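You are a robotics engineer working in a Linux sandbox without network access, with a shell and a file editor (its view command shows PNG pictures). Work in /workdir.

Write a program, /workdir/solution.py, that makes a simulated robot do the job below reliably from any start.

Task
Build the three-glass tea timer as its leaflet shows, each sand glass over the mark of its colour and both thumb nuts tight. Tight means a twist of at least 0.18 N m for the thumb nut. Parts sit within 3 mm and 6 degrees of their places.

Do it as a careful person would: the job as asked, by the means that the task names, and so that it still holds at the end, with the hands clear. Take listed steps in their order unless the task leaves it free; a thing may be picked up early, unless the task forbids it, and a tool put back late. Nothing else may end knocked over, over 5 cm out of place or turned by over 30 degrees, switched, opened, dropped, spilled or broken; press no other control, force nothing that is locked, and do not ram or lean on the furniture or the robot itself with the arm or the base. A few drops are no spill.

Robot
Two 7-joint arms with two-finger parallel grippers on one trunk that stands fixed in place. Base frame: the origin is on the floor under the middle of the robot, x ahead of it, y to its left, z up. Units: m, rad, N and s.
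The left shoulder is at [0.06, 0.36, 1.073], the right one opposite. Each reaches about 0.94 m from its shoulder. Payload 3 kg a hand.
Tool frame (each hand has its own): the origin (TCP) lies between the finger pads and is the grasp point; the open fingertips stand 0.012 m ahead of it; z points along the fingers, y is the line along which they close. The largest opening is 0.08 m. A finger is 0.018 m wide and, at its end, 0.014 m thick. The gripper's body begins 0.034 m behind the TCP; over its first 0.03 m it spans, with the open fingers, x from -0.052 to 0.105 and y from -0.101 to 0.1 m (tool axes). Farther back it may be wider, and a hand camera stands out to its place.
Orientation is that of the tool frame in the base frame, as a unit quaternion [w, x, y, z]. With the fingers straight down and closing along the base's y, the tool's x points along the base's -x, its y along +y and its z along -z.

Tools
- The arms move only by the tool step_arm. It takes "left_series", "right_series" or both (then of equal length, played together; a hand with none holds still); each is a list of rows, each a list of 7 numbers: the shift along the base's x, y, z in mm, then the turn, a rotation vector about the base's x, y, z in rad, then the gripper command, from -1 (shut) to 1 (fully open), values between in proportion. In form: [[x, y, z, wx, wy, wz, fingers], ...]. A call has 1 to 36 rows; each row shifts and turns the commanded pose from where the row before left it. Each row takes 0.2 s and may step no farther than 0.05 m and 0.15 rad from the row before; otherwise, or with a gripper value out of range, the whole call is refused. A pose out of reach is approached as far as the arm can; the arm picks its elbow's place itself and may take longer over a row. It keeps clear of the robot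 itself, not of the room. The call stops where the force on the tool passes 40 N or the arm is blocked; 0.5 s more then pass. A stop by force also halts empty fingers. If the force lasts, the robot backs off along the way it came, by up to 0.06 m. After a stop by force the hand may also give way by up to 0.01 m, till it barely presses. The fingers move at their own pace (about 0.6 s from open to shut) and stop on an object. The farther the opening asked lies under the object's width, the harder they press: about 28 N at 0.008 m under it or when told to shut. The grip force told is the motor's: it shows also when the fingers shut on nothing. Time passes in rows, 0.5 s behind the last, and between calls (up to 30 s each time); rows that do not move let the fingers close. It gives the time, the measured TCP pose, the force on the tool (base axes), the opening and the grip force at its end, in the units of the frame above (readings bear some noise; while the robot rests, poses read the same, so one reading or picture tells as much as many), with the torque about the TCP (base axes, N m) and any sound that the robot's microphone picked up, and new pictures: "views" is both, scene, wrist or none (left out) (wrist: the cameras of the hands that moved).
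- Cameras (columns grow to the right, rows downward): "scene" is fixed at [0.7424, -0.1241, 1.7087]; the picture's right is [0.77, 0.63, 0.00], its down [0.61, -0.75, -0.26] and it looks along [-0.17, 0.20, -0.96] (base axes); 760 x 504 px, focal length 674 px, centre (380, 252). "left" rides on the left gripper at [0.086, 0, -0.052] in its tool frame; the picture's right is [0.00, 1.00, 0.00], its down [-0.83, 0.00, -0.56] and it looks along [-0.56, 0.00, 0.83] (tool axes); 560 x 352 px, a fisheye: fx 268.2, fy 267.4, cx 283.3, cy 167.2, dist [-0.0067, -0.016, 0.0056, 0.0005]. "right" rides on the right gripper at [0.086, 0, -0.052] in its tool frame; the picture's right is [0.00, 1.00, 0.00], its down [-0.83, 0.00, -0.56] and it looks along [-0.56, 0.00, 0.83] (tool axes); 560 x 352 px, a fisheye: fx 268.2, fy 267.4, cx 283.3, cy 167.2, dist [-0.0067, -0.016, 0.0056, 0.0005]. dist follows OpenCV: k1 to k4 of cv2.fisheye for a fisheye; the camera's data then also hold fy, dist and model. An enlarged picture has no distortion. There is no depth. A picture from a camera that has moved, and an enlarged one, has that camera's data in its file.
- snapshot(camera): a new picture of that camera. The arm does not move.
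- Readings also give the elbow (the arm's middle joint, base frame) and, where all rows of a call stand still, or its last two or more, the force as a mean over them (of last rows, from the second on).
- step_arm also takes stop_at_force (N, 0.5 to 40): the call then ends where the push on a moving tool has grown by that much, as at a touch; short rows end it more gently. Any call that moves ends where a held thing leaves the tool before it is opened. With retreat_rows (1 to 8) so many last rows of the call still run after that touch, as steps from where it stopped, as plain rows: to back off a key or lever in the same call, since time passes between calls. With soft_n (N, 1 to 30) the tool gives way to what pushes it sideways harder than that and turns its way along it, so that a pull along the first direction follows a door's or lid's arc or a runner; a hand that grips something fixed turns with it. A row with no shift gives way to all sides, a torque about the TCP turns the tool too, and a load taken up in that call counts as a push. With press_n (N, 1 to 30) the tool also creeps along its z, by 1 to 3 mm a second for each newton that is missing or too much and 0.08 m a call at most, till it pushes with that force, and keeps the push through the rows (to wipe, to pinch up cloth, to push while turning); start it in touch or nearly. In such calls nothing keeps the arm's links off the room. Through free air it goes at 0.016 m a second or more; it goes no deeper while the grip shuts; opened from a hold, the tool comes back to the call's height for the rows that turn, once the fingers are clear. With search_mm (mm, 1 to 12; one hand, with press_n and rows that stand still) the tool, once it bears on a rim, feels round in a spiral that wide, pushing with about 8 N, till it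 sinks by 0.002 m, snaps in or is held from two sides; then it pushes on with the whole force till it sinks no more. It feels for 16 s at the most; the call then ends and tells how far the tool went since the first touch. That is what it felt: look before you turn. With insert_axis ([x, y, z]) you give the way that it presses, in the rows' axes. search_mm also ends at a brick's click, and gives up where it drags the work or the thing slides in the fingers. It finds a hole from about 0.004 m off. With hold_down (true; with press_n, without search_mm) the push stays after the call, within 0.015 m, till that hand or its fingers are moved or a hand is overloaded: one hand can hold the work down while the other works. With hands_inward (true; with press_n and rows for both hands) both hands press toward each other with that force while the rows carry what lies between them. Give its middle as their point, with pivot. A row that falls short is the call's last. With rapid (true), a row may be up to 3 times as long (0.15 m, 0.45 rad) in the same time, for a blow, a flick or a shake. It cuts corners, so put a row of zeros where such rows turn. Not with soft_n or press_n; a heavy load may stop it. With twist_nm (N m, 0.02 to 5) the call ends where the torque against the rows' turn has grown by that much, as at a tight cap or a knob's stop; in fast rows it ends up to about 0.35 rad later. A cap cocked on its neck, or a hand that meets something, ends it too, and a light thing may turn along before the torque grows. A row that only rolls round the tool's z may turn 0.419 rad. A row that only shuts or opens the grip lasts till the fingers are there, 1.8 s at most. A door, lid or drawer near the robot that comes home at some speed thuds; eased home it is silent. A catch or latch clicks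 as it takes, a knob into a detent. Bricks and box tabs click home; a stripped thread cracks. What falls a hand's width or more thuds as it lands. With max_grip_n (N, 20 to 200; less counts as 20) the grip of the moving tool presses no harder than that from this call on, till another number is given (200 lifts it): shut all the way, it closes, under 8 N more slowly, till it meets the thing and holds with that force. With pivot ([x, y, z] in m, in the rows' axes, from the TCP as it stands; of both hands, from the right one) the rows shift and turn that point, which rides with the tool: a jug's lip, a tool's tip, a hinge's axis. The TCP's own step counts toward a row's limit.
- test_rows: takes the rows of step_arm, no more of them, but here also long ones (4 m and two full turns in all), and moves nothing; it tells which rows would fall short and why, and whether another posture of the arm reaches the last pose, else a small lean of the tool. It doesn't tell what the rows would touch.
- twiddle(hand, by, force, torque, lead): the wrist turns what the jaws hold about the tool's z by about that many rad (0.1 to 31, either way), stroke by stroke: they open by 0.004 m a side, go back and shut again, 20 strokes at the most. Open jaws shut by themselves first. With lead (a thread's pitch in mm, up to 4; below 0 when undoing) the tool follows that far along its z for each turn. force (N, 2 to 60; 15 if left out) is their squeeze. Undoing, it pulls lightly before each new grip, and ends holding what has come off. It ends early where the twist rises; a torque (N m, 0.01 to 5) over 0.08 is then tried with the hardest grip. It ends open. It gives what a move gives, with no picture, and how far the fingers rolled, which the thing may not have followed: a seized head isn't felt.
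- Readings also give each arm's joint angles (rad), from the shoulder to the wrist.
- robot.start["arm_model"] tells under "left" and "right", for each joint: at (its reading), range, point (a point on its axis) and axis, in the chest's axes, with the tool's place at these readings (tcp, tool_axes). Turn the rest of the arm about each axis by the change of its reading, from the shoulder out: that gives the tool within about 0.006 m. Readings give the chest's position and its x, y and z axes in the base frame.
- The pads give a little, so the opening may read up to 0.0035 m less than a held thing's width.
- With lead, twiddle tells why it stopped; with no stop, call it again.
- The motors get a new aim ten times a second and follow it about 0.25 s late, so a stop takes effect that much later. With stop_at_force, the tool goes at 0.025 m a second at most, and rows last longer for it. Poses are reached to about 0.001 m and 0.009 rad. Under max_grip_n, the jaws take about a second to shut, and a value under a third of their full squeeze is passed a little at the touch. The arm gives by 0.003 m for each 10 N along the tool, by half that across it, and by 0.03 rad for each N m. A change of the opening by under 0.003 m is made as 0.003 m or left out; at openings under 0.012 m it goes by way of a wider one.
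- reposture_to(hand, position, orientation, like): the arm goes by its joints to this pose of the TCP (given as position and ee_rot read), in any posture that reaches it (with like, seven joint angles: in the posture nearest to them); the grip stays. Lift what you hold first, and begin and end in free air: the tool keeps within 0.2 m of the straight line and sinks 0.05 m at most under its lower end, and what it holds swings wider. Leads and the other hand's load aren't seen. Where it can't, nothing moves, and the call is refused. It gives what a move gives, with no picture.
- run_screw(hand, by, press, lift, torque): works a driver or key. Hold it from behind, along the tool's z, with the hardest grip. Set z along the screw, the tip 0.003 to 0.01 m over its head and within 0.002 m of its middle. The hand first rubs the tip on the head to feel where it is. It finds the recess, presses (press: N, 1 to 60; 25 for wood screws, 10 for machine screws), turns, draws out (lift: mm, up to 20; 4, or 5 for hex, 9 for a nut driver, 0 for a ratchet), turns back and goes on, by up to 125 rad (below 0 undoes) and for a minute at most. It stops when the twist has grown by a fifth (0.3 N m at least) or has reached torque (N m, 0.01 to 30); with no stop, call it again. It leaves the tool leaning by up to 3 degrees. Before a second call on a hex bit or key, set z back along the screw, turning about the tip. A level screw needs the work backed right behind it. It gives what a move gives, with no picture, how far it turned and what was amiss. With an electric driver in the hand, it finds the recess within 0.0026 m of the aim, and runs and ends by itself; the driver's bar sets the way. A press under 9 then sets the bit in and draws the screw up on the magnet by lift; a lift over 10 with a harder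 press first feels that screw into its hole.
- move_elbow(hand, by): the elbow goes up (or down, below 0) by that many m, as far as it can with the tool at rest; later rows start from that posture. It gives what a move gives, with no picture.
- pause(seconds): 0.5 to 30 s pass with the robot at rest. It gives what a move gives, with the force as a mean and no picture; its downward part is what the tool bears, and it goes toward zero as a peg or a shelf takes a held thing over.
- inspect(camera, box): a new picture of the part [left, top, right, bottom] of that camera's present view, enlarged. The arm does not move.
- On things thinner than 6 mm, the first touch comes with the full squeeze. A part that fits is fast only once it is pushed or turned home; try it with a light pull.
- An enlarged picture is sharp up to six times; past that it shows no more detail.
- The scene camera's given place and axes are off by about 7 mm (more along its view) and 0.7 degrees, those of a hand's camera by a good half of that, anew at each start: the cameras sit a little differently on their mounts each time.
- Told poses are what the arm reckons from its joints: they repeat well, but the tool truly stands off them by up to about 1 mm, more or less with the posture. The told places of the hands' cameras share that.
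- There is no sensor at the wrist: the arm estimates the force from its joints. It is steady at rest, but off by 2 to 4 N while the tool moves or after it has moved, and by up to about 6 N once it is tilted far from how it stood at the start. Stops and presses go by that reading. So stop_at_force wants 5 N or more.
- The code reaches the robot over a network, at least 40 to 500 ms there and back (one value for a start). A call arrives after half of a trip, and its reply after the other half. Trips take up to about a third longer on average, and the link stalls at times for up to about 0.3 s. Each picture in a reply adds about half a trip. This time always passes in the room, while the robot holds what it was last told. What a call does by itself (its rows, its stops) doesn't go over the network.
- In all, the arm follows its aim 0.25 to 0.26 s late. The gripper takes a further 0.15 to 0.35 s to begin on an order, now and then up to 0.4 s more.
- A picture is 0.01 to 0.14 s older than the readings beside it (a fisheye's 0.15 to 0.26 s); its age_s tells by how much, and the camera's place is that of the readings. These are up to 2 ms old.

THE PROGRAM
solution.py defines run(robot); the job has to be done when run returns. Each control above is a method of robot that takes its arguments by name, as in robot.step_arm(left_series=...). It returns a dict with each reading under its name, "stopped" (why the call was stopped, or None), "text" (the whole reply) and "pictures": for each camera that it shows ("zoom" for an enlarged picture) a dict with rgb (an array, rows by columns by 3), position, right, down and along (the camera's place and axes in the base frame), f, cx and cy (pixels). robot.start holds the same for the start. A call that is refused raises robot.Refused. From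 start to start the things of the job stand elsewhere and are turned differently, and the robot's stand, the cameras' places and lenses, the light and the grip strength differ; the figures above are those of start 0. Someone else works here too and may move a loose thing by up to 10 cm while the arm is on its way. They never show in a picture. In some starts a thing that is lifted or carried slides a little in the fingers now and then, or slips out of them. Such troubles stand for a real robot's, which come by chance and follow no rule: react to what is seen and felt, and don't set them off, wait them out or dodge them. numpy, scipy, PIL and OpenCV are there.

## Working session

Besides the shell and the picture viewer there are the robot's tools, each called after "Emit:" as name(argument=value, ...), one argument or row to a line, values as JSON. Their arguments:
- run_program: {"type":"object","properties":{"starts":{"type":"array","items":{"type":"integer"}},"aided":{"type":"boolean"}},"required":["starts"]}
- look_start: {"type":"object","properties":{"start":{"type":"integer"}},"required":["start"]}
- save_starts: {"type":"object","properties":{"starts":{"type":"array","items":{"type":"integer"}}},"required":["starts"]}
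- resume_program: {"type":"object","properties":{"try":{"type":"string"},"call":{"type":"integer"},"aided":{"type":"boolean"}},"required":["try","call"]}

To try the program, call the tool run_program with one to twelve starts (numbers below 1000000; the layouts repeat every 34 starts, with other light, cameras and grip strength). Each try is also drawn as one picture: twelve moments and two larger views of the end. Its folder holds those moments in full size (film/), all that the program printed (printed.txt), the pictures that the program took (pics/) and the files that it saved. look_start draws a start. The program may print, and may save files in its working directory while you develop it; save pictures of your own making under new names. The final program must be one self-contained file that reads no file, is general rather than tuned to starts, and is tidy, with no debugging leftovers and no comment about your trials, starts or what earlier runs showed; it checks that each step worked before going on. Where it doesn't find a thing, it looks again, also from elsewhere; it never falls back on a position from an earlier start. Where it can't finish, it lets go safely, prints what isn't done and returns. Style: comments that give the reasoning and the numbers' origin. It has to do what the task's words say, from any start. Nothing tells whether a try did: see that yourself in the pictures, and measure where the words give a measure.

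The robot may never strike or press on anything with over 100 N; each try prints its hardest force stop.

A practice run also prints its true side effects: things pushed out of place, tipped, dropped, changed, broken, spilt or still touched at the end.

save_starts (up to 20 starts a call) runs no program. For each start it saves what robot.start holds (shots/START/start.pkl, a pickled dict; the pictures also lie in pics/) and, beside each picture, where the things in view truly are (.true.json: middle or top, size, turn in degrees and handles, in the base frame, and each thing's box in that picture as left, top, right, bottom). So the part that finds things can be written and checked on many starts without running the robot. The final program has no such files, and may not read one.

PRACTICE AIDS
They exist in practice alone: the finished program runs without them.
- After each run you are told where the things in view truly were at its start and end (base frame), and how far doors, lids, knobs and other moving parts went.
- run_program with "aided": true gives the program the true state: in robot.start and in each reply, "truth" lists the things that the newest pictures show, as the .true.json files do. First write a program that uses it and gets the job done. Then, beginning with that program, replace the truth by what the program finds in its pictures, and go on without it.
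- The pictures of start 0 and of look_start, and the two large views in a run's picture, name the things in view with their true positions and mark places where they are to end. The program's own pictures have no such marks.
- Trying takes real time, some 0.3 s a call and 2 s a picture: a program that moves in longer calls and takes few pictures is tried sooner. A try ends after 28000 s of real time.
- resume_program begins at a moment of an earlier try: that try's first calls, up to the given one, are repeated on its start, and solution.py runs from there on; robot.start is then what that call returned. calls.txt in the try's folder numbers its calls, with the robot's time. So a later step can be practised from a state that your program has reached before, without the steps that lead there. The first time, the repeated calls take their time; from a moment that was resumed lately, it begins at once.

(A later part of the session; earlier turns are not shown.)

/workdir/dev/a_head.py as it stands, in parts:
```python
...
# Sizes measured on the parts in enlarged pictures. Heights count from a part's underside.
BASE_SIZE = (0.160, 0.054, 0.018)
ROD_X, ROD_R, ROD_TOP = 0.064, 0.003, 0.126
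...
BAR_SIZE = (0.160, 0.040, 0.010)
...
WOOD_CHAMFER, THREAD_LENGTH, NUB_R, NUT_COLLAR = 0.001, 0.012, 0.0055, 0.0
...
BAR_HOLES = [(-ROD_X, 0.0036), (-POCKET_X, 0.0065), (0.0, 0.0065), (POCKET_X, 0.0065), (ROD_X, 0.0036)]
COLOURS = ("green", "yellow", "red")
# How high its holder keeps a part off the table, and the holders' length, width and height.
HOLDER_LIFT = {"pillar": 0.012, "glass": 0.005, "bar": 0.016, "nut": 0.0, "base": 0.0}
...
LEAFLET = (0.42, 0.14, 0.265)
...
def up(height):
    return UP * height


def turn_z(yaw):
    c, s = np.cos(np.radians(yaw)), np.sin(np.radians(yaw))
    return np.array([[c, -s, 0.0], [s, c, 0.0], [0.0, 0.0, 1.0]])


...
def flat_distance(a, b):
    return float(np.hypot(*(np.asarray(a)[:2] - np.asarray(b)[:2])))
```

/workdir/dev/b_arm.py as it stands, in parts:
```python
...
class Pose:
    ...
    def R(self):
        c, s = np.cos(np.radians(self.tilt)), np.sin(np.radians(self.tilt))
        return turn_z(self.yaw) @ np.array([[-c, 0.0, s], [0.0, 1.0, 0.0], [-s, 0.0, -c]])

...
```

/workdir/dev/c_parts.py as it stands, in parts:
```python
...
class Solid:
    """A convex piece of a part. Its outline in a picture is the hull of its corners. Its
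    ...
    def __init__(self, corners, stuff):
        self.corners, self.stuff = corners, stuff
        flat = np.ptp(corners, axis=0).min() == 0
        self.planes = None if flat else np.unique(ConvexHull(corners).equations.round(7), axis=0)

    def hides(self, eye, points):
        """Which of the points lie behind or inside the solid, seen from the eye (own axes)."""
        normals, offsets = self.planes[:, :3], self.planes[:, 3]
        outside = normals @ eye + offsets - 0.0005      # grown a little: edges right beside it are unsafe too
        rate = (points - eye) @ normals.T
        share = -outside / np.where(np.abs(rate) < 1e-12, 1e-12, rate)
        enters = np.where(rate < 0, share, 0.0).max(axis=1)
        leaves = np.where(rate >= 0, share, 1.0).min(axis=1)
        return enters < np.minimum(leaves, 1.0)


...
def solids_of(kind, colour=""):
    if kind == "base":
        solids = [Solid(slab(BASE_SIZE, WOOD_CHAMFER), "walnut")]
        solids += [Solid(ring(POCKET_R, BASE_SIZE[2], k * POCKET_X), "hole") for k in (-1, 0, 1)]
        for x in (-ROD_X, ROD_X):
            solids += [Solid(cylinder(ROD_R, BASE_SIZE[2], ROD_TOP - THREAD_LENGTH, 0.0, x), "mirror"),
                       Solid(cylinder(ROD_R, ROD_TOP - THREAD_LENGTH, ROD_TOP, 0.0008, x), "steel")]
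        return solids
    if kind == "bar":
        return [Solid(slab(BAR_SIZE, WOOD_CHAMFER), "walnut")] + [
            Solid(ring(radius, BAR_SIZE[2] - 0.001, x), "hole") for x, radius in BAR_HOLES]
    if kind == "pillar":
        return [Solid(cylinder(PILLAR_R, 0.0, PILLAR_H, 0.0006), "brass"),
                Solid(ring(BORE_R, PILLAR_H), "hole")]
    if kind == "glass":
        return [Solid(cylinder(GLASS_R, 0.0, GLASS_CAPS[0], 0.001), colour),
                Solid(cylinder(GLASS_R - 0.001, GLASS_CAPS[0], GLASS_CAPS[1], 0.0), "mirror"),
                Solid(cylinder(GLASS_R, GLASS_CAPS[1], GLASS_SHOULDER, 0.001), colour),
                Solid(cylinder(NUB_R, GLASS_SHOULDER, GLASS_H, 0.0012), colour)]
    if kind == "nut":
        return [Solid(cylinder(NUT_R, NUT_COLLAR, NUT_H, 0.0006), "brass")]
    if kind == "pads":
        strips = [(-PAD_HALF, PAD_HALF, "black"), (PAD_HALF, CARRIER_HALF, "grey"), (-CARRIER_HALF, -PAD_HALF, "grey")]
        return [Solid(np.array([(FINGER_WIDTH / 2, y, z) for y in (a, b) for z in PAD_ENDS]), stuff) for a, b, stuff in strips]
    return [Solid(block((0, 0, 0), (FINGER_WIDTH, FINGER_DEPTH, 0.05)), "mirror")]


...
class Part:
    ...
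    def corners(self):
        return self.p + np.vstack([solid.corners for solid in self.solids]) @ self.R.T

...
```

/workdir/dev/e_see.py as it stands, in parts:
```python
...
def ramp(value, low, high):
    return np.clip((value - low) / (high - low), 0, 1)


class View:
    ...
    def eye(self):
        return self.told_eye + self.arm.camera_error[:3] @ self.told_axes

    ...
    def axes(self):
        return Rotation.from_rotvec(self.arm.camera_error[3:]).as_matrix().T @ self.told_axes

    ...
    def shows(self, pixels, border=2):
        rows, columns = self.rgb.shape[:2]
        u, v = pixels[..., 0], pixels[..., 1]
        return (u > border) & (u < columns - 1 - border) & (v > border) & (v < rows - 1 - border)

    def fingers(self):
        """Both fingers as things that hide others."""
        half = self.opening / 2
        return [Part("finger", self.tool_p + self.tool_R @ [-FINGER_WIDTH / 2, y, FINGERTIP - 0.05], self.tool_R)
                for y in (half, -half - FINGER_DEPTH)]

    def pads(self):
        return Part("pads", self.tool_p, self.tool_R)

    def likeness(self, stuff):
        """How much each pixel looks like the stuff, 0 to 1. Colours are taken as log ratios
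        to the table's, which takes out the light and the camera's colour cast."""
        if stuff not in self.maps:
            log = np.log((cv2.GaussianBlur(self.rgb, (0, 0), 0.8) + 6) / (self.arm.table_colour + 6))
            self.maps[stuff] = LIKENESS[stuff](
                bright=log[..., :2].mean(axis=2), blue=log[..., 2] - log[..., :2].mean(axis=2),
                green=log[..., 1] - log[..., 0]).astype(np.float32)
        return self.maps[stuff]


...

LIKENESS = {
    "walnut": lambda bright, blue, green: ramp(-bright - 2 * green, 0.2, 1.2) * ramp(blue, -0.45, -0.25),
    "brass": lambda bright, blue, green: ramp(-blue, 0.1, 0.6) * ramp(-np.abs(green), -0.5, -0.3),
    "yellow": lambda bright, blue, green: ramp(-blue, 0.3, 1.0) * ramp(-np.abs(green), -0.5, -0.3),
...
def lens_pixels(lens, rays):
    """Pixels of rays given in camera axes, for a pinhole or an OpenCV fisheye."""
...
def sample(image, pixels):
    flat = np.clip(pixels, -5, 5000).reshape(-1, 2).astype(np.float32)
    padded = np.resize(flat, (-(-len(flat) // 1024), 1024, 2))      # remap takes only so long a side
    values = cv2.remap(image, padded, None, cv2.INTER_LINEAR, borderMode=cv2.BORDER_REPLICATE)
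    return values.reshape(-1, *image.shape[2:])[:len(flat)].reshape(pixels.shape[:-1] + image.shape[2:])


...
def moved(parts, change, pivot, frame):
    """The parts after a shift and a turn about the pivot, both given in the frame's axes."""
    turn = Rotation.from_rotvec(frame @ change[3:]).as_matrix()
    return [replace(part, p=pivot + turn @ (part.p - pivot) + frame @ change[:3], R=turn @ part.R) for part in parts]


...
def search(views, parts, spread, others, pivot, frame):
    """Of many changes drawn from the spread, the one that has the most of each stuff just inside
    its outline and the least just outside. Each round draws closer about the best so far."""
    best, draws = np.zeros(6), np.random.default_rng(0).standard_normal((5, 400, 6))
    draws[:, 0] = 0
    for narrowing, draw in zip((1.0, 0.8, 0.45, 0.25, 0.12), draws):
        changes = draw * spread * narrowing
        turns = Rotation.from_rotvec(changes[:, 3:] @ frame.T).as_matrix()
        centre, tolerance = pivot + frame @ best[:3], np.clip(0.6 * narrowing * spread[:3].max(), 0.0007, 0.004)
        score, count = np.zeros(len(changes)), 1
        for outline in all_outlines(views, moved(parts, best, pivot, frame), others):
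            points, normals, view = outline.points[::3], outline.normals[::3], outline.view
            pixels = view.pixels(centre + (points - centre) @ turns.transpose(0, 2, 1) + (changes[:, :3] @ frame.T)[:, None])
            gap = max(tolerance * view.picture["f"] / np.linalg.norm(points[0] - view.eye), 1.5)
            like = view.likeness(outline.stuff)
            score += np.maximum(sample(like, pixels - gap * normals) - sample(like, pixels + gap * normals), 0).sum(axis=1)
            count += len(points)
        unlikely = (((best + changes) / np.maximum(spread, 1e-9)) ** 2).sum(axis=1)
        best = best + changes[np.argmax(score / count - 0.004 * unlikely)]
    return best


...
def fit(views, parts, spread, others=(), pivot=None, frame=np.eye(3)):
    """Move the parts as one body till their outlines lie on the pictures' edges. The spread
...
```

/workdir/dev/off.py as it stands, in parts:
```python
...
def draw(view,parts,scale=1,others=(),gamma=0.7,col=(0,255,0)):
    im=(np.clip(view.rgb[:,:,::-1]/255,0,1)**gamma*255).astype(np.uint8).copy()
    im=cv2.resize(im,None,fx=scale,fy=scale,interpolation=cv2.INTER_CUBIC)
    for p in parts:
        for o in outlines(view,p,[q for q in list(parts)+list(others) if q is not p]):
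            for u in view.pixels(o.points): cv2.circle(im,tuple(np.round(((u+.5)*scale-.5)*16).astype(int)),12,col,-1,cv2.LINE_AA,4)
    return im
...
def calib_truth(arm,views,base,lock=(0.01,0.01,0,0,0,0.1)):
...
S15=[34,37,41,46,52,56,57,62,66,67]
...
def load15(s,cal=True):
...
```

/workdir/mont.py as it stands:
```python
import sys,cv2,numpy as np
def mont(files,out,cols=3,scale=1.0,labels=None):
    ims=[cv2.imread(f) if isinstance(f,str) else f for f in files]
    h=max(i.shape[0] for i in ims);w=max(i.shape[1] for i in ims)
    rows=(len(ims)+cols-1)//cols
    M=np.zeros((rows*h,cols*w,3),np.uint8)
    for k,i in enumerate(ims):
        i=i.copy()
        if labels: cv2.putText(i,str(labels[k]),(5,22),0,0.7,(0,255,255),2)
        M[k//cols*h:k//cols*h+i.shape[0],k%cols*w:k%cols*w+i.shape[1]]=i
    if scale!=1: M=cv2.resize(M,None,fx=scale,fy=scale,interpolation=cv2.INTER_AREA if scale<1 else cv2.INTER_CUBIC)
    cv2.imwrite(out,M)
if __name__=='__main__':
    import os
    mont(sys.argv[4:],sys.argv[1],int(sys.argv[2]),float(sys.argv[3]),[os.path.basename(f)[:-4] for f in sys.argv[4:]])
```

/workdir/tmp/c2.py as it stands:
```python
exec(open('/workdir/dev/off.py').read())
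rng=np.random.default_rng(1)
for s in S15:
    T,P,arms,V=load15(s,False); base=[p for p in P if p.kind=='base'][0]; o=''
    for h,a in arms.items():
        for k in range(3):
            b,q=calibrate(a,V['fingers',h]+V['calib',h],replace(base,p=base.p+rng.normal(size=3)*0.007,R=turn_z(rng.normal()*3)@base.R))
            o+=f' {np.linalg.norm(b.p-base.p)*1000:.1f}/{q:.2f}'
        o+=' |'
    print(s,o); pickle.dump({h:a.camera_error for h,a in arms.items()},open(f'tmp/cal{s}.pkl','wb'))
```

```bash
cd /workdir && python3 - <<'E'
s=open('dev/a_head.py').read()
i=s.index('BASE_SIZE ='); j=s.index('COLOURS =')
s=s[:i]+'''BASE_SIZE, BAR_SIZE, WOOD_CHAMFER = (0.160, 0.054, 0.018), (0.160, 0.040, 0.010), 0.0009
ROD_X, ROD_R, ROD_TOP, THREAD_LENGTH = 0.064, 0.003, 0.126, 0.010
POCKET_X, POCKET_R, POCKET_FLOOR = 0.032, 0.014, 0.011
BAR_HOLES = [(-ROD_X, 0.0036), (-POCKET_X, 0.0065), (0.0, 0.0065), (POCKET_X, 0.0065), (ROD_X, 0.0036)]
PILLAR_R, PILLAR_H, BORE_R = 0.00745, 0.090, 0.0035
GLASS_R, GLASS_H, NUB_R = 0.012, 0.105, 0.005
GLASS_CAPS, GLASS_SHOULDER = (0.014, 0.073), 0.096      # clear between its coloured caps; a nub stands on the shoulder
NUT_R, NUT_H, NUT_COLLAR = 0.0131, 0.016, 0.0027
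NUT_PITCH = 0.001
'''+s[j:]
open('dev/a_head.py','w').write(s)
s=open('dev/c_parts.py').read()
s=s.replace('GLASS_SHOULDER, 0.001), colour)','GLASS_SHOULDER, 0.0014), colour)')
open('dev/c_parts.py','w').write(s)
E
cat > tmp/c4.py <<'E'
exec(open('/workdir/dev/off.py').read())
T,P,arms,V=load15(46,False); base=[p for p in P if p.kind=='base'][0]; a=arms['right']
v=V['fingers','right'][0]
ch=search([v],[v.pads()],np.array([.005]*3+[0]*3),(),v.tool_p,np.eye(3)); print(v.told_axes@-ch[:3])
ims=[draw(v,moved([v.pads()],ch,v.tool_p,np.eye(3)))]
print(calib_truth(a,V['calib','right'],base)[1],a.camera_error)
ims+=[draw(v,[v.pads()])]
mont(ims,'tmp/m1.png',4,0.6)
E
python3 tmp/c4.py
```

```text
[0.004  0.0017 0.0135]
0.8414640106210163 [ 0.0019 -0.0046 -0.0068  0.0087  0.003  -0.0006]
```

View /workdir/tmp/m1.png

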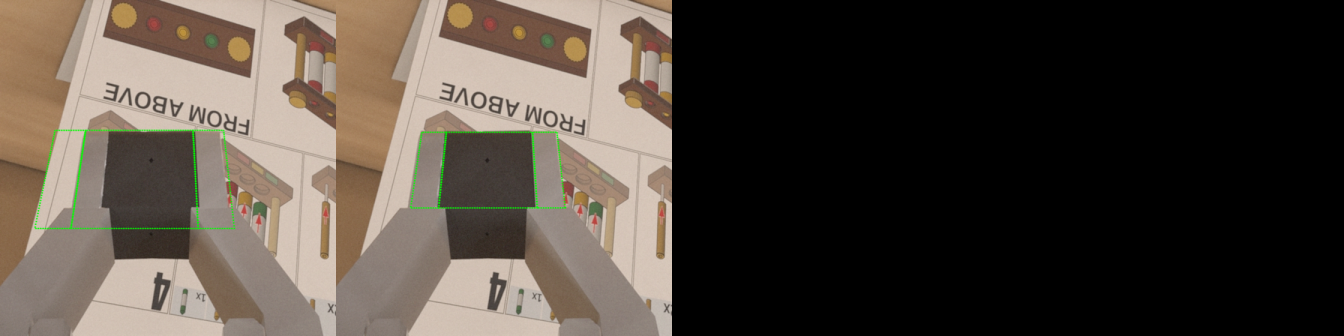

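```bash
cd /workdir && python3 - <<'E'
s=open('dev/e_see.py').read()
s=s.replace('''            score += np.maximum(sample(like, pixels - gap * normals) - sample(like, pixels + gap * normals), 0).sum(axis=1)
''','''            across = normals * gap * np.resize([1.0, 0.3, 0.6], (len(points), 1))       # mixed, so the score has a peak
            score += np.maximum(sample(like, pixels - across) - sample(like, pixels + across), 0).sum(axis=1)
''')
open('dev/e_see.py','w').write(s)
E
python3 tmp/c2.py
```

```text
34  0.3/0.87 0.3/0.87 0.3/0.87 | 1.2/0.84 1.2/0.84 1.2/0.84 |
37  1.0/0.83 1.0/0.84 1.0/0.84 | 1.6/0.72 1.6/0.72 1.6/0.72 |
41  1.2/0.89 1.2/0.89 1.2/0.89 | 0.6/0.89 0.6/0.89 0.6/0.89 |
46  1.0/0.87 1.0/0.87 1.0/0.87 | 0.9/0.83 0.9/0.83 0.9/0.83 |
52  1.3/0.85 1.3/0.85 1.3/0.85 | 0.8/0.78 0.8/0.78 0.8/0.78 |
56  1.4/0.84 1.4/0.84 1.4/0.84 | 1.5/0.82 1.5/0.82 1.5/0.82 |
57  1.2/0.79 1.2/0.79 1.2/0.79 | 1.3/0.75 1.2/0.75 1.3/0.75 |
62  1.2/0.81 1.2/0.81 1.2/0.81 | 1.3/0.86 1.3/0.86 1.3/0.86 |
66  1.7/0.88 1.7/0.88 1.7/0.88 | 1.4/0.86 1.4/0.86 1.4/0.86 |
67  0.9/0.91 0.9/0.91 0.9/0.91 | 0.7/0.85 0.7/0.85 0.7/0.85 |
```

```bash
cd /workdir && cat > dev/f_find.py <<'E'


# ---------------------------------------------------------------------------- the survey
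CELL = 0.003
# The part of the room that the arms can get at, as a grid of x and y.
GRID = np.stack(np.meshgrid(np.arange(0.2, 1.1, CELL), np.arange(-0.6, 0.6, CELL), indexing="ij"), axis=-1)


def grid_at(z, grid=GRID):
    return np.dstack([grid, np.full(grid.shape[:2], z)])


def blur(image, cells):
    return cv2.GaussianBlur(image.astype(np.float32), (0, 0), cells)


def table_colour(views):
    """The table is the large warm, bright area under the hands."""
    colours = np.vstack([view.rgb[::3, ::3].reshape(-1, 3) for view in views])
    red, green, blue = (colours + 6).T
    warm = (green > 1.15 * blue) & (red > 1.1 * green) & (green > np.median(green))
    return np.median(colours[warm], axis=0)


def table_height(views):
    """The level at which the table's rim and what lies on it fall together in all views."""
    levels, agreement = np.arange(0.55, 0.95, 0.008), []
    for z in levels:
        points, details = grid_at(z, GRID[::2, ::2]), []
        for view in views:
            wood, seen = view.at(points, "table")
            details.append((blur(wood, 1) - blur(wood, 3)) * seen)
        agreement.append((np.sum(details, axis=0) ** 2 - np.sum(np.square(details), axis=0)).sum())
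    return levels[np.argmax(agreement)]


class Survey:
    """Finds parts in whole pictures from several places. Level slices through the room are
    filled with what the pictures show there; only at a thing's true height do they agree."""

    def __init__(self, views):
        self.views, self.slices = views, {}

    def slice(self, stuff, z):
        key = stuff, round(z, 3)
        if key not in self.slices:
            like, seen = np.array([view.at(grid_at(z), stuff) for view in self.views]).transpose(1, 0, 2, 3)
            self.slices[key] = ((like * seen).sum(axis=0) / np.maximum(seen.sum(axis=0), 1.5)).astype(np.float32)
        return self.slices[key]

    def match(self, model, yaw):
        """For each grid cell: how much the model's slices are filled there, and not round them."""
        turned = moved(model, np.r_[np.zeros(5), np.radians(yaw)], np.zeros(3), np.eye(3))
        cells = int(max(np.abs(part.corners()[:, :2]).max() for part in turned) / CELL) + 5
        around = np.stack(np.meshgrid(*[np.arange(-cells, cells + 1) * CELL] * 2, indexing="ij"), axis=-1)
        scores = []
        for part in turned:
            for solid in part.solids:
                if solid.stuff in ("walnut", "brass", *COLOURS) and solid.size > 0.012:
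                    heights = part.p[2] + solid.corners @ part.R[2]
                    for z in np.arange(heights.max() - 0.003, heights.min(), -0.03):
                        outside = solid.outside((grid_at(z, around) - part.p) @ part.R)
                        inside, rim = outside < 0, (outside > 0.002) & (outside < 0.011)
                        if inside.any():
                            kernel = (inside / inside.sum() - rim / rim.sum()).astype(np.float32)
                            scores.append(cv2.filter2D(self.slice(solid.stuff, z), -1, kernel))
        return np.mean(scores, axis=0)

    def candidates(self, model, yaws=(0,), count=4):
        """The likeliest places for the model (parts about the origin, at their true heights)."""
        scores = np.array([self.match(model, yaw) for yaw in yaws])
        best, found = scores.max(axis=0), []
        for _ in range(count):
            cell = np.unravel_index(np.argmax(best), best.shape)
            yaw = yaws[np.argmax(scores[:, cell[0], cell[1]])]
            found.append((moved(model, np.r_[GRID[cell], 0, 0, 0, np.radians(yaw)], np.zeros(3), np.eye(3)), best[cell]))
            best[np.linalg.norm(GRID - GRID[cell], axis=2) < 0.022] = -1
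        return found
E
python3 - <<'E'
s=open('/workdir/dev/e_see.py').read()
s=s.replace('''    def likeness(self''','''    def at(self, points, stuff):
        """The likeness at the points, and which are in sight: inside the lens's circle (58
        degrees) and ahead of the hand, which fills the picture beyond the fingertips."""
        rays = (points - self.eye) @ self.axes.T
        pixels = lens_pixels(self.picture, rays)
        seen = self.shows(pixels) & (rays[..., 2] > 0.53 * np.linalg.norm(rays, axis=-1)) & (rays[..., 1] < 0.26 * rays[..., 2])
        return sample(self.likeness(stuff), pixels), seen

    def likeness(self''')
s=s.replace('''LIKENESS = {
''','''LIKENESS = {
    "table": lambda bright, blue, green: ramp(-np.hypot(blue, 2 * green), -0.3, -0.15) * ramp(bright, -0.9, -0.5),
''')
open('/workdir/dev/e_see.py','w').write(s)
s=open('/workdir/dev/c_parts.py').read()
s=s.replace('''        flat = np.ptp(corners, axis=0).min() == 0
        self.planes = None if flat else''','''        self.size = np.sort(np.ptp(corners, axis=0))[1]
        flat = np.ptp(corners, axis=0).min() == 0
        self.planes = None if flat else''')
s=s.replace('''    def hides(self, eye, points):
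        """Which''','''    def outside(self, points):
        """About how far the points lie outside the solid (own axes), below zero inside."""
        return (points @ self.planes[:, :3].T + self.planes[:, 3]).max(axis=-1)

    def hides(self, eye, points):
        """Which''')
open('/workdir/dev/c_parts.py','w').write(s)
E
cat > tmp/d1.py <<'E'
exec(open('/workdir/dev/off.py').read())
import time
for s in S15:
    T,P,arms,V=load15(s,False); vs=V['survey','left']+V['survey','right']
    t=time.time(); z=table_height(vs); o=f'{s} z {z:.3f}'
    def show(kind,col,n,yaws,z,fitit=True):
        o=''
        for parts,sc in S.candidates([Part(kind,up(z+HOLDER_LIFT[kind]),colour=col)],yaws,n):
            d=min(flat_distance(parts[0].p,p.p) for p in P if p.name==parts[0].name)
            q=fit(vs,parts,(3,3,0,0,0,3))[1] if fitit else 0
            o+=f" {'*' if d<0.012 else ''}{sc:.2f}/{q:.2f}"
        return f' |{col[:1] or kind[:3]}'+o
    S=Survey(vs); o+=show('base','',3,np.arange(0,180,6),z,False)
    T,P,arms,V=load15(s); vs=V['survey','left']+V['survey','right']; S=Survey(vs)
    o+=show('bar','',2,np.arange(0,180,6),0.73)
    for c in COLOURS: o+=show('glass',c,2,(0,),0.73)
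    o+=show('pillar','',4,(0,),0.73)+show('nut','',5,(0,),0.73)
    print(o,round(time.time()-t),flush=True)
E
python3 tmp/d1.py
```

```text
34 z 0.726 |bas 0.45/0.00 *0.41/0.00 0.41/0.00 |bar 0.50/0.26 0.46/0.29 |g *0.22/0.49 0.12/0.06 |y *0.41/0.57 0.27/0.08 |r *0.23/0.46 0.22/0.02 |pil *0.53/0.80 *0.52/0.83 0.46/0.32 0.26/0.32 |nut *0.54/0.77 0.50/0.22 0.37/0.06 0.35/0.22 0.35/0.22 4
37 z 0.734 |bas 0.45/0.00 0.43/0.00 *0.43/0.00 |bar 0.46/0.13 0.46/0.20 |g *0.20/0.45 0.11/0.07 |y *0.39/0.45 0.25/0.06 |r *0.30/0.51 0.21/0.03 |pil *0.55/0.46 0.52/0.32 *0.49/0.48 0.24/0.24 |nut 0.59/0.37 0.36/0.13 *0.36/0.45 0.34/0.29 0.33/0.39 4
41 z 0.734 |bas 0.40/0.00 0.37/0.00 0.35/0.00 |bar 0.37/0.06 0.35/0.23 |g *0.27/0.59 0.16/0.07 |y *0.33/0.59 0.24/0.07 |r 0.27/0.00 *0.26/0.61 |pil *0.53/0.89 *0.53/0.73 0.37/0.28 0.24/0.23 |nut *0.46/0.77 *0.43/0.76 0.40/0.19 0.38/0.17 0.38/0.14 4
46 z 0.734 |bas 0.46/0.00 *0.46/0.00 0.40/0.00 |bar *0.54/0.79 0.46/0.43 |g *0.27/0.44 0.19/0.04 |y *0.36/0.53 0.23/0.08 |r *0.30/0.55 0.18/0.11 |pil *0.50/0.88 *0.49/0.84 0.32/0.28 0.20/0.08 |nut *0.53/0.81 *0.38/0.72 0.37/0.10 0.36/0.19 0.31/0.17 4
52 z 0.734 |bas 0.46/0.00 0.42/0.00 *0.39/0.00 |bar 0.44/0.07 *0.38/0.64 |g *0.22/0.41 0.13/0.06 |y *0.34/0.57 0.23/0.07 |r *0.26/0.48 0.25/0.05 |pil *0.55/0.74 *0.54/0.56 0.49/0.22 0.27/0.23 |nut 0.58/0.33 0.36/0.21 0.34/0.17 *0.33/0.57 0.31/0.17 4
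56 z 0.726 |bas 0.41/0.00 0.40/0.00 0.36/0.00 |bar 0.42/0.05 0.41/0.16 |g *0.24/0.51 0.08/0.04 |y *0.32/0.42 0.22/0.07 |r *0.23/0.49 0.07/0.07 |pil *0.51/0.72 *0.50/0.63 0.35/0.13 0.31/0.21 |nut *0.43/0.66 0.37/0.12 0.37/0.17 0.35/0.16 0.34/0.32 4
57 z 0.734 |bas 0.46/0.00 0.45/0.00 0.42/0.00 |bar 0.46/0.28 *0.44/0.84 |g *0.24/0.51 0.10/0.05 |y *0.27/0.60 0.26/0.09 |r *0.23/0.57 0.21/0.03 |pil *0.53/0.78 *0.50/0.81 0.37/0.28 0.16/0.17 |nut *0.42/0.59 0.36/0.27 *0.36/0.69 0.34/0.18 0.30/0.19 4
62 z 0.726 |bas *0.55/0.00 0.48/0.00 0.44/0.00 |bar 0.48/0.41 0.45/0.29 |g *0.27/0.58 0.19/0.05 |y *0.39/0.63 0.24/0.08 |r *0.34/0.62 0.23/0.10 |pil *0.52/0.89 *0.46/0.84 0.34/0.16 0.20/0.07 |nut *0.55/0.86 0.44/0.14 0.39/0.20 *0.32/0.63 0.30/0.28 4
66 z 0.734 |bas 0.40/0.00 0.39/0.00 *0.39/0.00 |bar 0.38/0.07 0.38/0.07 |g *0.23/0.36 0.13/0.06 |y *0.25/0.49 0.23/0.05 |r 0.24/0.06 *0.23/0.48 |pil *0.51/0.75 *0.45/0.69 0.43/0.31 0.30/0.06 |nut *0.44/0.76 0.41/0.28 *0.40/0.69 0.40/0.20 0.38/0.24 4
67 z 0.742 |bas 0.44/0.00 0.43/0.00 0.42/0.00 |bar 0.48/0.35 0.45/0.34 |g *0.23/0.59 0.11/0.05 |y *0.30/0.55 0.26/0.10 |r *0.23/0.58 0.21/0.03 |pil *0.51/0.84 *0.44/0.86 0.40/0.36 0.16/0.21 |nut 0.45/0.34 *0.38/0.74 0.37/0.16 0.32/0.22 0.31/0.28 4
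```

```bash
cd /workdir && cat > tmp/d2.py <<'E'
exec(open('/workdir/dev/off.py').read())
D={}
def feats(v):
    log=np.log((cv2.GaussianBlur(v.rgb,(0,0),0.8)+6)/(v.arm.table_colour+6))
    return np.dstack([log[...,:2].mean(2),log[...,2]-log[...,:2].mean(2),log[...,1]-log[...,0]]).astype(np.float32)
for s in S15:
    T,P,arms,V=load15(s)
    for (tag,h),vs in V.items():
        if tag=='fingers': continue
        for v in vs:
            F=feats(v); k='S' if tag=='survey' else 'Z'
            for p in P:
                pts={'base':[[x,y,0.018] for x in np.arange(-.07,.071,.02) for y in(-.02,.02)],'bar':[[x,y,0.01] for x in np.arange(-.07,.071,.02) for y in(-.014,.014)],
                     'pillar':[[x,y,z] for z in np.arange(.01,.081,.01) for x,y in((0.003,0),(0,0.003),(-.003,0))],'glass':[[x,y,0.085] for x in(-.006,0,.006) for y in(-.006,0,.006)],'nut':[[x,y,z] for z in(.006,.012) for x in(-.007,0,.007) for y in(-.007,0,.007)]}[p.kind]
                X=p.p+np.array(pts)@p.R.T; ok=v.at(X,'table')[1]
                for q in P+v.fingers():
                    if q is not p: ok&=~q.hides(v.eye,X)
                if ok.any(): D.setdefault((p.name if p.kind not in('base','bar') else 'walnut',k),[]).append(sample(F,v.pixels(X[ok])))
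                if p.kind in('nut','base'):
                    X=p.p+np.array([[.025*np.cos(a),.025*np.sin(a),0] for a in range(6)] if p.kind=='nut' else [[x,y,0] for x in np.arange(-.07,.071,.02) for y in(-.031,.031)])@p.R.T; ok=v.at(X,'table')[1]
                    for q in P+v.fingers(): ok&=~q.hides(v.eye,X)
                    if ok.any(): D.setdefault(('table by '+p.kind,k),[]).append(sample(F,v.pixels(X[ok])))
            if tag=='survey':
                for t in T:
                    if t['name'] in('peg board','sand glass rack'):
                        X=np.array([*t['centre'][:2],0.742])+np.array([[x,y,0] for x in(-.05,-.02,.02,.05) for y in(-.018,.018)])@turn_z(t['yaw']).T; ok=v.at(X,'table')[1]
                        for q in P: ok&=~q.hides(v.eye,X)
                        if ok.any(): D.setdefault(('pine',k),[]).append(sample(F,v.pixels(X[ok])))
for k in sorted(D):
    a=np.vstack(D[k]); print('%-18s'%' '.join(k),*[np.percentile(a[:,i],[2,10,50,90,98]).round(2) for i in range(3)])
T,P,arms,V=load15(66); ims=[]
for v in (V['survey','left'][1],V['survey','right'][2]):
    ims+=[v.rgb[:,:,::-1].astype(np.uint8)]+[cv2.cvtColor((v.likeness(k)*255).astype(np.uint8),8) for k in('table','walnut','brass')]
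mont(ims,'tmp/m1.png',4,0.7)
E
python3 tmp/d2.py
```

```text
green glass S      [-1.01 -0.89 -0.51 -0.28 -0.19] [-0.16 -0.11  0.11  0.23  0.28] [0.38 0.49 0.62 0.79 0.9 ]
green glass Z      [-1.35 -1.17 -0.96 -0.74 -0.46] [-0.11 -0.09 -0.    0.14  0.16] [0.47 0.56 0.68 0.86 0.9 ]
nut S              [-0.45 -0.31  0.05  0.37  0.48] [-0.65 -0.59 -0.34  0.09  0.26] [-0.17 -0.11  0.01  0.14  0.2 ]
nut Z              [-0.73 -0.55 -0.23  0.28  0.44] [-0.92 -0.74 -0.53 -0.14  0.13] [-0.28 -0.21 -0.06  0.09  0.18]
pillar S           [-0.41 -0.33 -0.25 -0.13  0.09] [-0.98 -0.92 -0.81 -0.44 -0.21] [-0.27 -0.25 -0.21 -0.1   0.02]
pillar Z           [-0.77 -0.57 -0.38 -0.25 -0.08] [-1.03 -0.98 -0.89 -0.57 -0.31] [-0.29 -0.27 -0.24 -0.17  0.02]
pine S             [-0.19 -0.09  0.09  0.19  0.23] [-0.02 -0.    0.05  0.08  0.1 ] [-0.01  0.01  0.04  0.06  0.07]
red glass S        [-1.01 -0.9  -0.53 -0.26 -0.17] [-0.47 -0.39 -0.17  0.04  0.1 ] [-0.99 -0.85 -0.7  -0.42 -0.34]
red glass Z        [-1.29 -1.15 -0.95 -0.62 -0.4 ] [-0.43 -0.39 -0.31 -0.05  0.08] [-1.11 -1.03 -0.85 -0.57 -0.4 ]
table by base S    [-0.43 -0.34 -0.17 -0.04  0.01] [-0.08 -0.05 -0.    0.04  0.07] [-0.07 -0.04 -0.01  0.01  0.02]
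table by base Z    [-0.88 -0.71 -0.39 -0.2  -0.11] [-0.11 -0.06 -0.01  0.05  0.08] [-0.09 -0.07 -0.03 -0.    0.01]
table by nut S     [-0.28 -0.16 -0.02  0.06  0.1 ] [-0.13 -0.06 -0.01  0.03  0.06] [-0.04 -0.03 -0.    0.02  0.02]
table by nut Z     [-0.56 -0.43 -0.22 -0.03  0.04] [-0.12 -0.09 -0.05  0.    0.03] [-0.09 -0.07 -0.03 -0.    0.01]
walnut S           [-0.77 -0.6  -0.41 -0.25 -0.12] [-0.27 -0.23 -0.12  0.07  0.19] [-0.24 -0.22 -0.18 -0.07  0.01]
walnut Z           [-0.96 -0.82 -0.58 -0.36 -0.2 ] [-0.27 -0.21 -0.08  0.12  0.22] [-0.25 -0.23 -0.17 -0.06  0.03]
yellow glass S     [-0.52 -0.44 -0.12  0.09  0.16] [-1.51 -1.23 -0.83 -0.47 -0.35] [-0.23 -0.19 -0.06 -0.01  0.  ]
yellow glass Z     [-0.61 -0.5  -0.28 -0.06  0.02] [-1.67 -1.53 -1.26 -0.54 -0.27] [-0.2  -0.16 -0.12 -0.03 -0.02]
```

View /workdir/tmp/m1.png

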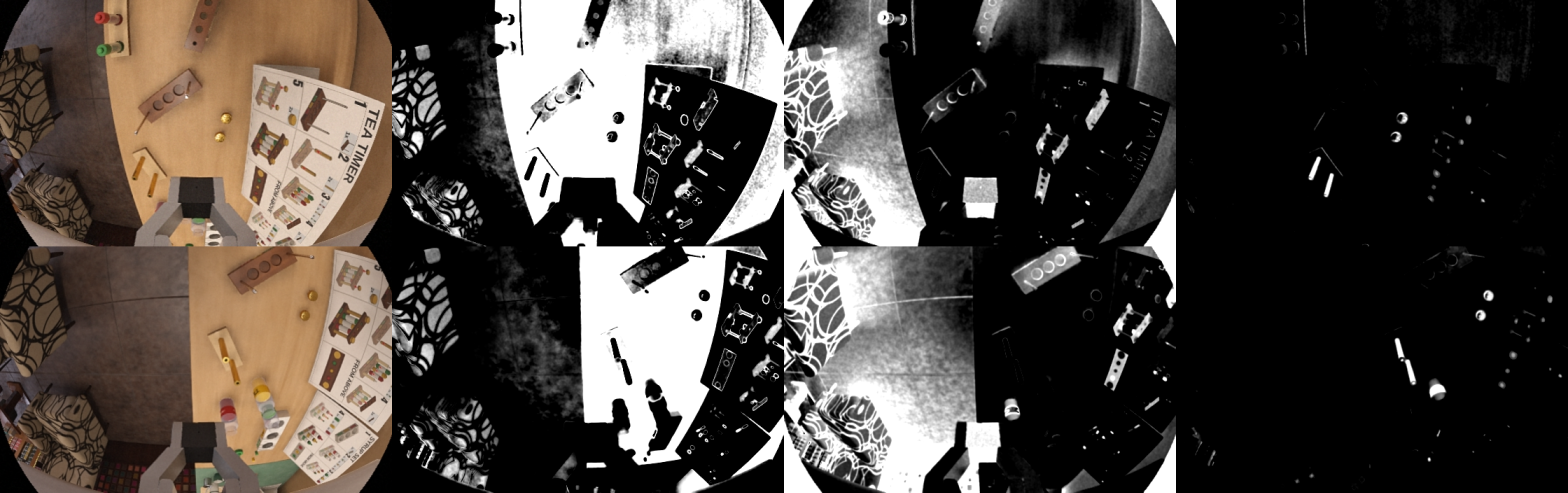

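```bash
cd /workdir && python3 - <<'E'
s=open('/workdir/dev/e_see.py').read()
import re
s=re.sub(r'    "walnut": lambda.*\n','''    "walnut": lambda bright, blue, green: (ramp(0.4 * blue - green - 0.15 * bright, 0.04, 0.3)
                                           * ramp(-np.abs(blue + 0.05), -0.42, -0.25) * ramp(green, -0.5, -0.35)),
    "paper": lambda bright, blue, green: ramp(bright, -0.45, -0.15) * ramp(blue, 0.14, 0.26),
''',s)
open('/workdir/dev/e_see.py','w').write(s)
s=open('/workdir/dev/c_parts.py').read()
s=s.replace('''    if kind == "pads":''','''    if kind == "leaflet":
        width, back, height = LEAFLET
        return [Solid(np.array([(x, y, z) for x in (-width / 2, width / 2) for y, z in ((0, 0), (back, height), (back, height - 0.004))]), "paper")]
    if kind == "pads":''')
open('/workdir/dev/c_parts.py','w').write(s)
s=open('/workdir/dev/f_find.py').read()
s=s.replace('''    def __init__(self, views):
        self.views, self.slices = views, {}
''','''    def __init__(self, views, table):
        self.views, self.table, self.slices = views, table, {}
        self.bare = self.slice("table", table) > 0.4
        _, labels, stats, _ = cv2.connectedComponentsWithStats(self.bare.astype(np.uint8))
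        largest = (labels == 1 + np.argmax(stats[1:, cv2.CC_STAT_AREA])).astype(np.uint8)
        self.on_table = cv2.fillConvexPoly(np.zeros_like(largest), cv2.convexHull(cv2.findNonZero(largest)), 1) > 0
''')
s=s.replace('''((like * seen).sum(axis=0) / np.maximum(seen.sum(axis=0), 1.5)).astype(np.float32)''','''(((np.sqrt(like) * seen).sum(axis=0) / np.maximum(seen.sum(axis=0), 1.5)) ** 2).astype(np.float32)''')
s=s.replace('''best, found = scores.max(axis=0), []''','''best, found = np.where(self.on_table, scores.max(axis=0), -1), []''')
s+='''
    def clutter(self, known):
        """Heights of whatever else stands on the table, on every second cell of the grid. A
        column grows until some picture shows bare table through it, so they err on the high side."""
        grid, verdicts = GRID[::2, ::2], []
        for view in self.views:
            bare = cv2.morphologyEx((view.likeness("table") > 0.4).astype(np.float32), cv2.MORPH_OPEN, np.ones((3, 3)))
            verdict = 1 - 11 * bare
            for part in known:
                for solid in part.solids:
                    hull = cv2.convexHull(view.pixels(part.p + solid.surface @ part.R.T).round().astype(np.int32))
                    cv2.polylines(cv2.fillConvexPoly(verdict, hull, 0), [hull], True, 0, 5)
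            verdicts.append(verdict)
        standing, heights = self.on_table[::2, ::2].copy(), np.zeros(grid.shape[:2])
        for height in np.arange(0.01, 0.3, 0.01):
            points = grid_at(self.table + height, grid)[standing]
            if len(points):
                votes = sum(sample(verdict, view.pixels(points)) * view.at(points, "table")[1]
                            for view, verdict in zip(self.views, verdicts))
                standing[standing] = votes > 1.5
                heights[standing] = height
        return cv2.morphologyEx(heights, cv2.MORPH_OPEN, np.ones((2, 2)))
'''
open('/workdir/dev/f_find.py','w').write(s)
s=open('/workdir/dev/c_parts.py').read()
s=s.replace('''    def outside(self''','''    @functools.cached_property
    def surface(self):
        """Points on the solid, some 6 mm apart (more on large ones), with its corners among them."""
        step = max(0.006, self.size / 14)
        points = [self.corners]
        for a, b, c in self.corners[ConvexHull(self.corners).simplices] if self.planes is not None else ():
            count = int(np.linalg.norm([b - a, c - a, c - b], axis=1).max() / step) + 2
            shares = np.array([(i, j) for i in range(count + 1) for j in range(count + 1 - i)]) / count
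            points.append(a + shares @ [b - a, c - a])
        points = np.vstack(points)
        return points[np.unique((points / step).round(), axis=0, return_index=True)[1]]

    def outside(self''')
open('/workdir/dev/c_parts.py','w').write(s)
E
cat > tmp/d1.py <<'E'
exec(open('/workdir/dev/off.py').read())
import time
ims=[]
for s in S15:
    T,P,arms,V=load15(s,False); vs=V['survey','left']+V['survey','right']
    t=time.time(); z=table_height(vs); o=f'{s}'; got=[]
    def show(kind,col,n,yaws,z,fitit=True):
        o=''
        for parts,sc in S.candidates([Part(kind,up(z+HOLDER_LIFT[kind]),colour=col)],yaws,n):
            d=min(flat_distance(parts[0].p,p.p) for p in P if p.name==parts[0].name)
            if any(flat_distance(parts[0].p,g.p)<0.02 for g in got): continue
            f,q=fit(vs,parts,(3,3,0,0,0,3),others=got) if fitit else (parts,0)
            if d<0.012: got.append(f[0])
            o+=f" {'*' if d<0.012 else ''}{sc:.2f}/{q:.2f}"
        return f' |{col[:1] or kind[:3]}'+o
    S=Survey(vs,z); o+=show('base','',3,np.arange(0,180,6),z,False)
    T,P,arms,V=load15(s); vs=V['survey','left']+V['survey','right']; S=Survey(vs,0.73); got=[p for p in P if p.kind=='base']
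    o+=show('bar','',3,np.arange(0,180,6),0.73)
    for c in COLOURS: o+=show('glass',c,2,(0,),0.73)
    o+=show('pillar','',4,(0,),0.73)+show('nut','',7,(0,),0.73)
    print(o,round(time.time()-t),flush=True)
    H=S.clutter(got); im=cv2.applyColorMap((H/0.3*255).astype(np.uint8),cv2.COLORMAP_JET); im[H==0]=60; im[~S.on_table[::2,::2]]=0
    im=cv2.resize(im,None,fx=2,fy=2,interpolation=0); im[S.bare&(cv2.resize(H,None,fx=2,fy=2,interpolation=0)==0)]=110
    for t in T: cv2.circle(im,(int((t['centre'][1]+0.6)/CELL),int((t['centre'][0]-0.2)/CELL)),2,(255,255,255),-1)
    ims.append(im)
mont(ims,'tmp/m1.png',4,0.9)
E
python3 tmp/d1.py
```

```text
34 |bas *0.46/0.00 0.41/0.00 0.35/0.00 |bar *0.44/0.80 0.35/0.47 |g *0.22/0.49 0.06/0.06 |y *0.40/0.57 0.31/0.08 |r 0.26/0.02 *0.20/0.47 |pil *0.61/0.83 *0.61/0.80 0.18/0.09 |nut *0.46/0.77 0.46/0.10 0.35/0.05 *0.21/0.50 5Traceback (most recent call last):
  File "/workdir/tmp/d1.py", line 23, in <module>
    im=cv2.resize(im,None,fx=2,fy=2,interpolation=0); im[S.bare&(cv2.resize(H,None,fx=2,fy=2,interpolation=0)==0)]=110
                                                         ~~~~~~^^~~~~~~~~~~~~~~~~~~~~~~~~~~~~~~~~~~~~~~~~~~~~~~~~
ValueError: operands could not be broadcast together with shapes (301,400) (302,400) 
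```

View /workdir/tmp/m1.png

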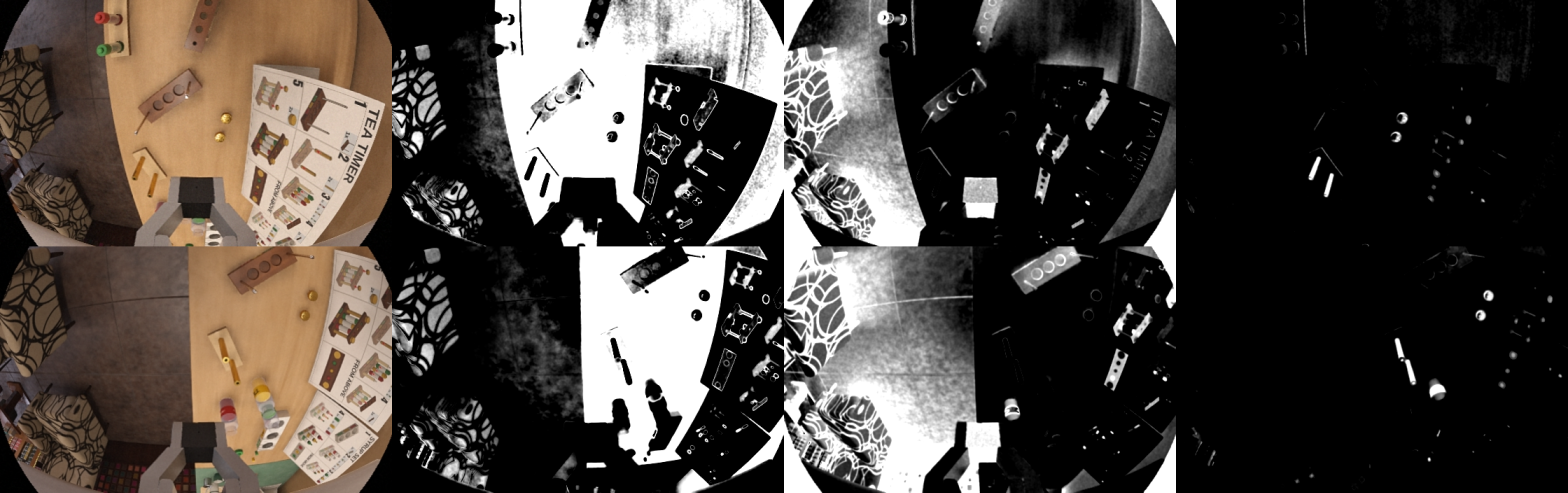

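```bash
cd /workdir && sed -i 's/np.arange(0.2, 1.1, CELL), np.arange(-0.6, 0.6, CELL)/0.2 + CELL * np.arange(300), -0.6 + CELL * np.arange(400)/' dev/f_find.py && python3 tmp/d1.py
```

```text
34 |bas *0.46/0.00 0.41/0.00 0.35/0.00 |bar *0.44/0.80 0.35/0.47 |g *0.22/0.49 0.06/0.06 |y *0.40/0.57 0.31/0.08 |r 0.26/0.02 *0.20/0.47 |pil *0.61/0.83 *0.61/0.80 0.18/0.09 |nut *0.46/0.77 0.46/0.10 0.35/0.05 *0.21/0.50 5
37 |bas *0.49/0.00 0.48/0.00 0.38/0.00 |bar *0.53/0.52 0.40/0.18 |g *0.19/0.45 0.05/0.07 |y *0.37/0.45 0.30/0.06 |r *0.27/0.49 0.26/0.03 |pil *0.64/0.46 *0.57/0.50 0.18/0.14 |nut 0.44/0.07 0.36/0.13 *0.31/0.45 *0.19/0.53 5
41 |bas 0.44/0.00 *0.44/0.00 0.34/0.00 |bar *0.42/0.83 0.32/0.37 |g *0.27/0.59 0.10/0.07 |y *0.33/0.59 0.28/0.07 |r 0.32/0.00 *0.26/0.61 |pil *0.64/0.89 *0.63/0.77 0.19/0.15 |nut 0.45/0.14 0.40/0.08 *0.34/0.77 *0.31/0.76 5
46 |bas *0.49/0.00 0.43/0.00 0.40/0.00 |bar *0.56/0.79 0.45/0.15 0.45/0.24 |g *0.25/0.44 0.10/0.04 |y *0.34/0.53 0.16/0.03 |r *0.29/0.55 0.11/0.07 |pil *0.58/0.88 *0.57/0.84 0.19/0.19 |nut *0.50/0.81 0.40/0.11 *0.32/0.72 0.28/0.19 5
52 |bas *0.49/0.00 0.47/0.00 0.38/0.00 |bar *0.49/0.62 0.36/0.34 |g *0.22/0.41 0.07/0.06 |y *0.31/0.57 0.29/0.07 |r 0.31/0.05 *0.25/0.47 |pil *0.64/0.74 *0.62/0.56 0.17/0.16 |nut 0.47/0.21 0.32/0.14 *0.23/0.74 *0.22/0.56 5
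56 |bas *0.45/0.00 0.41/0.00 0.35/0.00 |bar *0.45/0.81 0.35/0.15 |g *0.24/0.51 0.02/0.01 |y *0.28/0.48 0.27/0.04 |r *0.20/0.49 0.02/0.00 |pil *0.58/0.72 *0.57/0.70 0.27/0.05 |nut 0.45/0.16 *0.34/0.66 0.34/0.13 *0.25/0.47 5
57 |bas 0.49/0.00 *0.47/0.00 0.37/0.00 |bar *0.52/0.88 0.39/0.32 |g *0.24/0.51 0.05/0.05 |y 0.31/0.09 *0.24/0.60 |r 0.25/0.02 *0.21/0.57 |pil *0.63/0.78 *0.58/0.81 0.18/0.14 |nut 0.43/0.19 *0.38/0.59 0.33/0.15 *0.32/0.65 5
62 |bas *0.58/0.00 0.46/0.00 0.44/0.00 |bar *0.51/0.74 0.46/0.26 |g *0.26/0.58 0.10/0.05 |y *0.38/0.63 0.17/0.07 |r *0.32/0.67 0.15/0.10 |pil *0.62/0.89 *0.50/0.84 0.13/0.15 |nut *0.53/0.86 0.44/0.19 0.35/0.14 *0.27/0.63 5
66 |bas *0.45/0.00 0.44/0.00 0.36/0.00 |bar *0.45/0.65 0.36/0.28 |g *0.22/0.36 0.07/0.06 |y 0.28/0.03 0.18/0.28 |r 0.29/0.06 *0.22/0.45 |pil *0.58/0.75 *0.54/0.69 0.44/0.31 0.16/0.10 |nut 0.47/0.11 0.39/0.08 0.36/0.28 *0.32/0.76 *0.29/0.69 5
67 |bas *0.44/0.00 0.42/0.00 0.34/0.00 |bar *0.43/0.77 0.34/0.05 |g *0.23/0.59 0.05/0.06 |y 0.30/0.10 *0.25/0.56 |r 0.24/0.10 *0.21/0.57 |pil *0.61/0.84 *0.50/0.86 0.19/0.18 |nut 0.47/0.16 0.36/0.28 *0.33/0.73 *0.15/0.57 5
```

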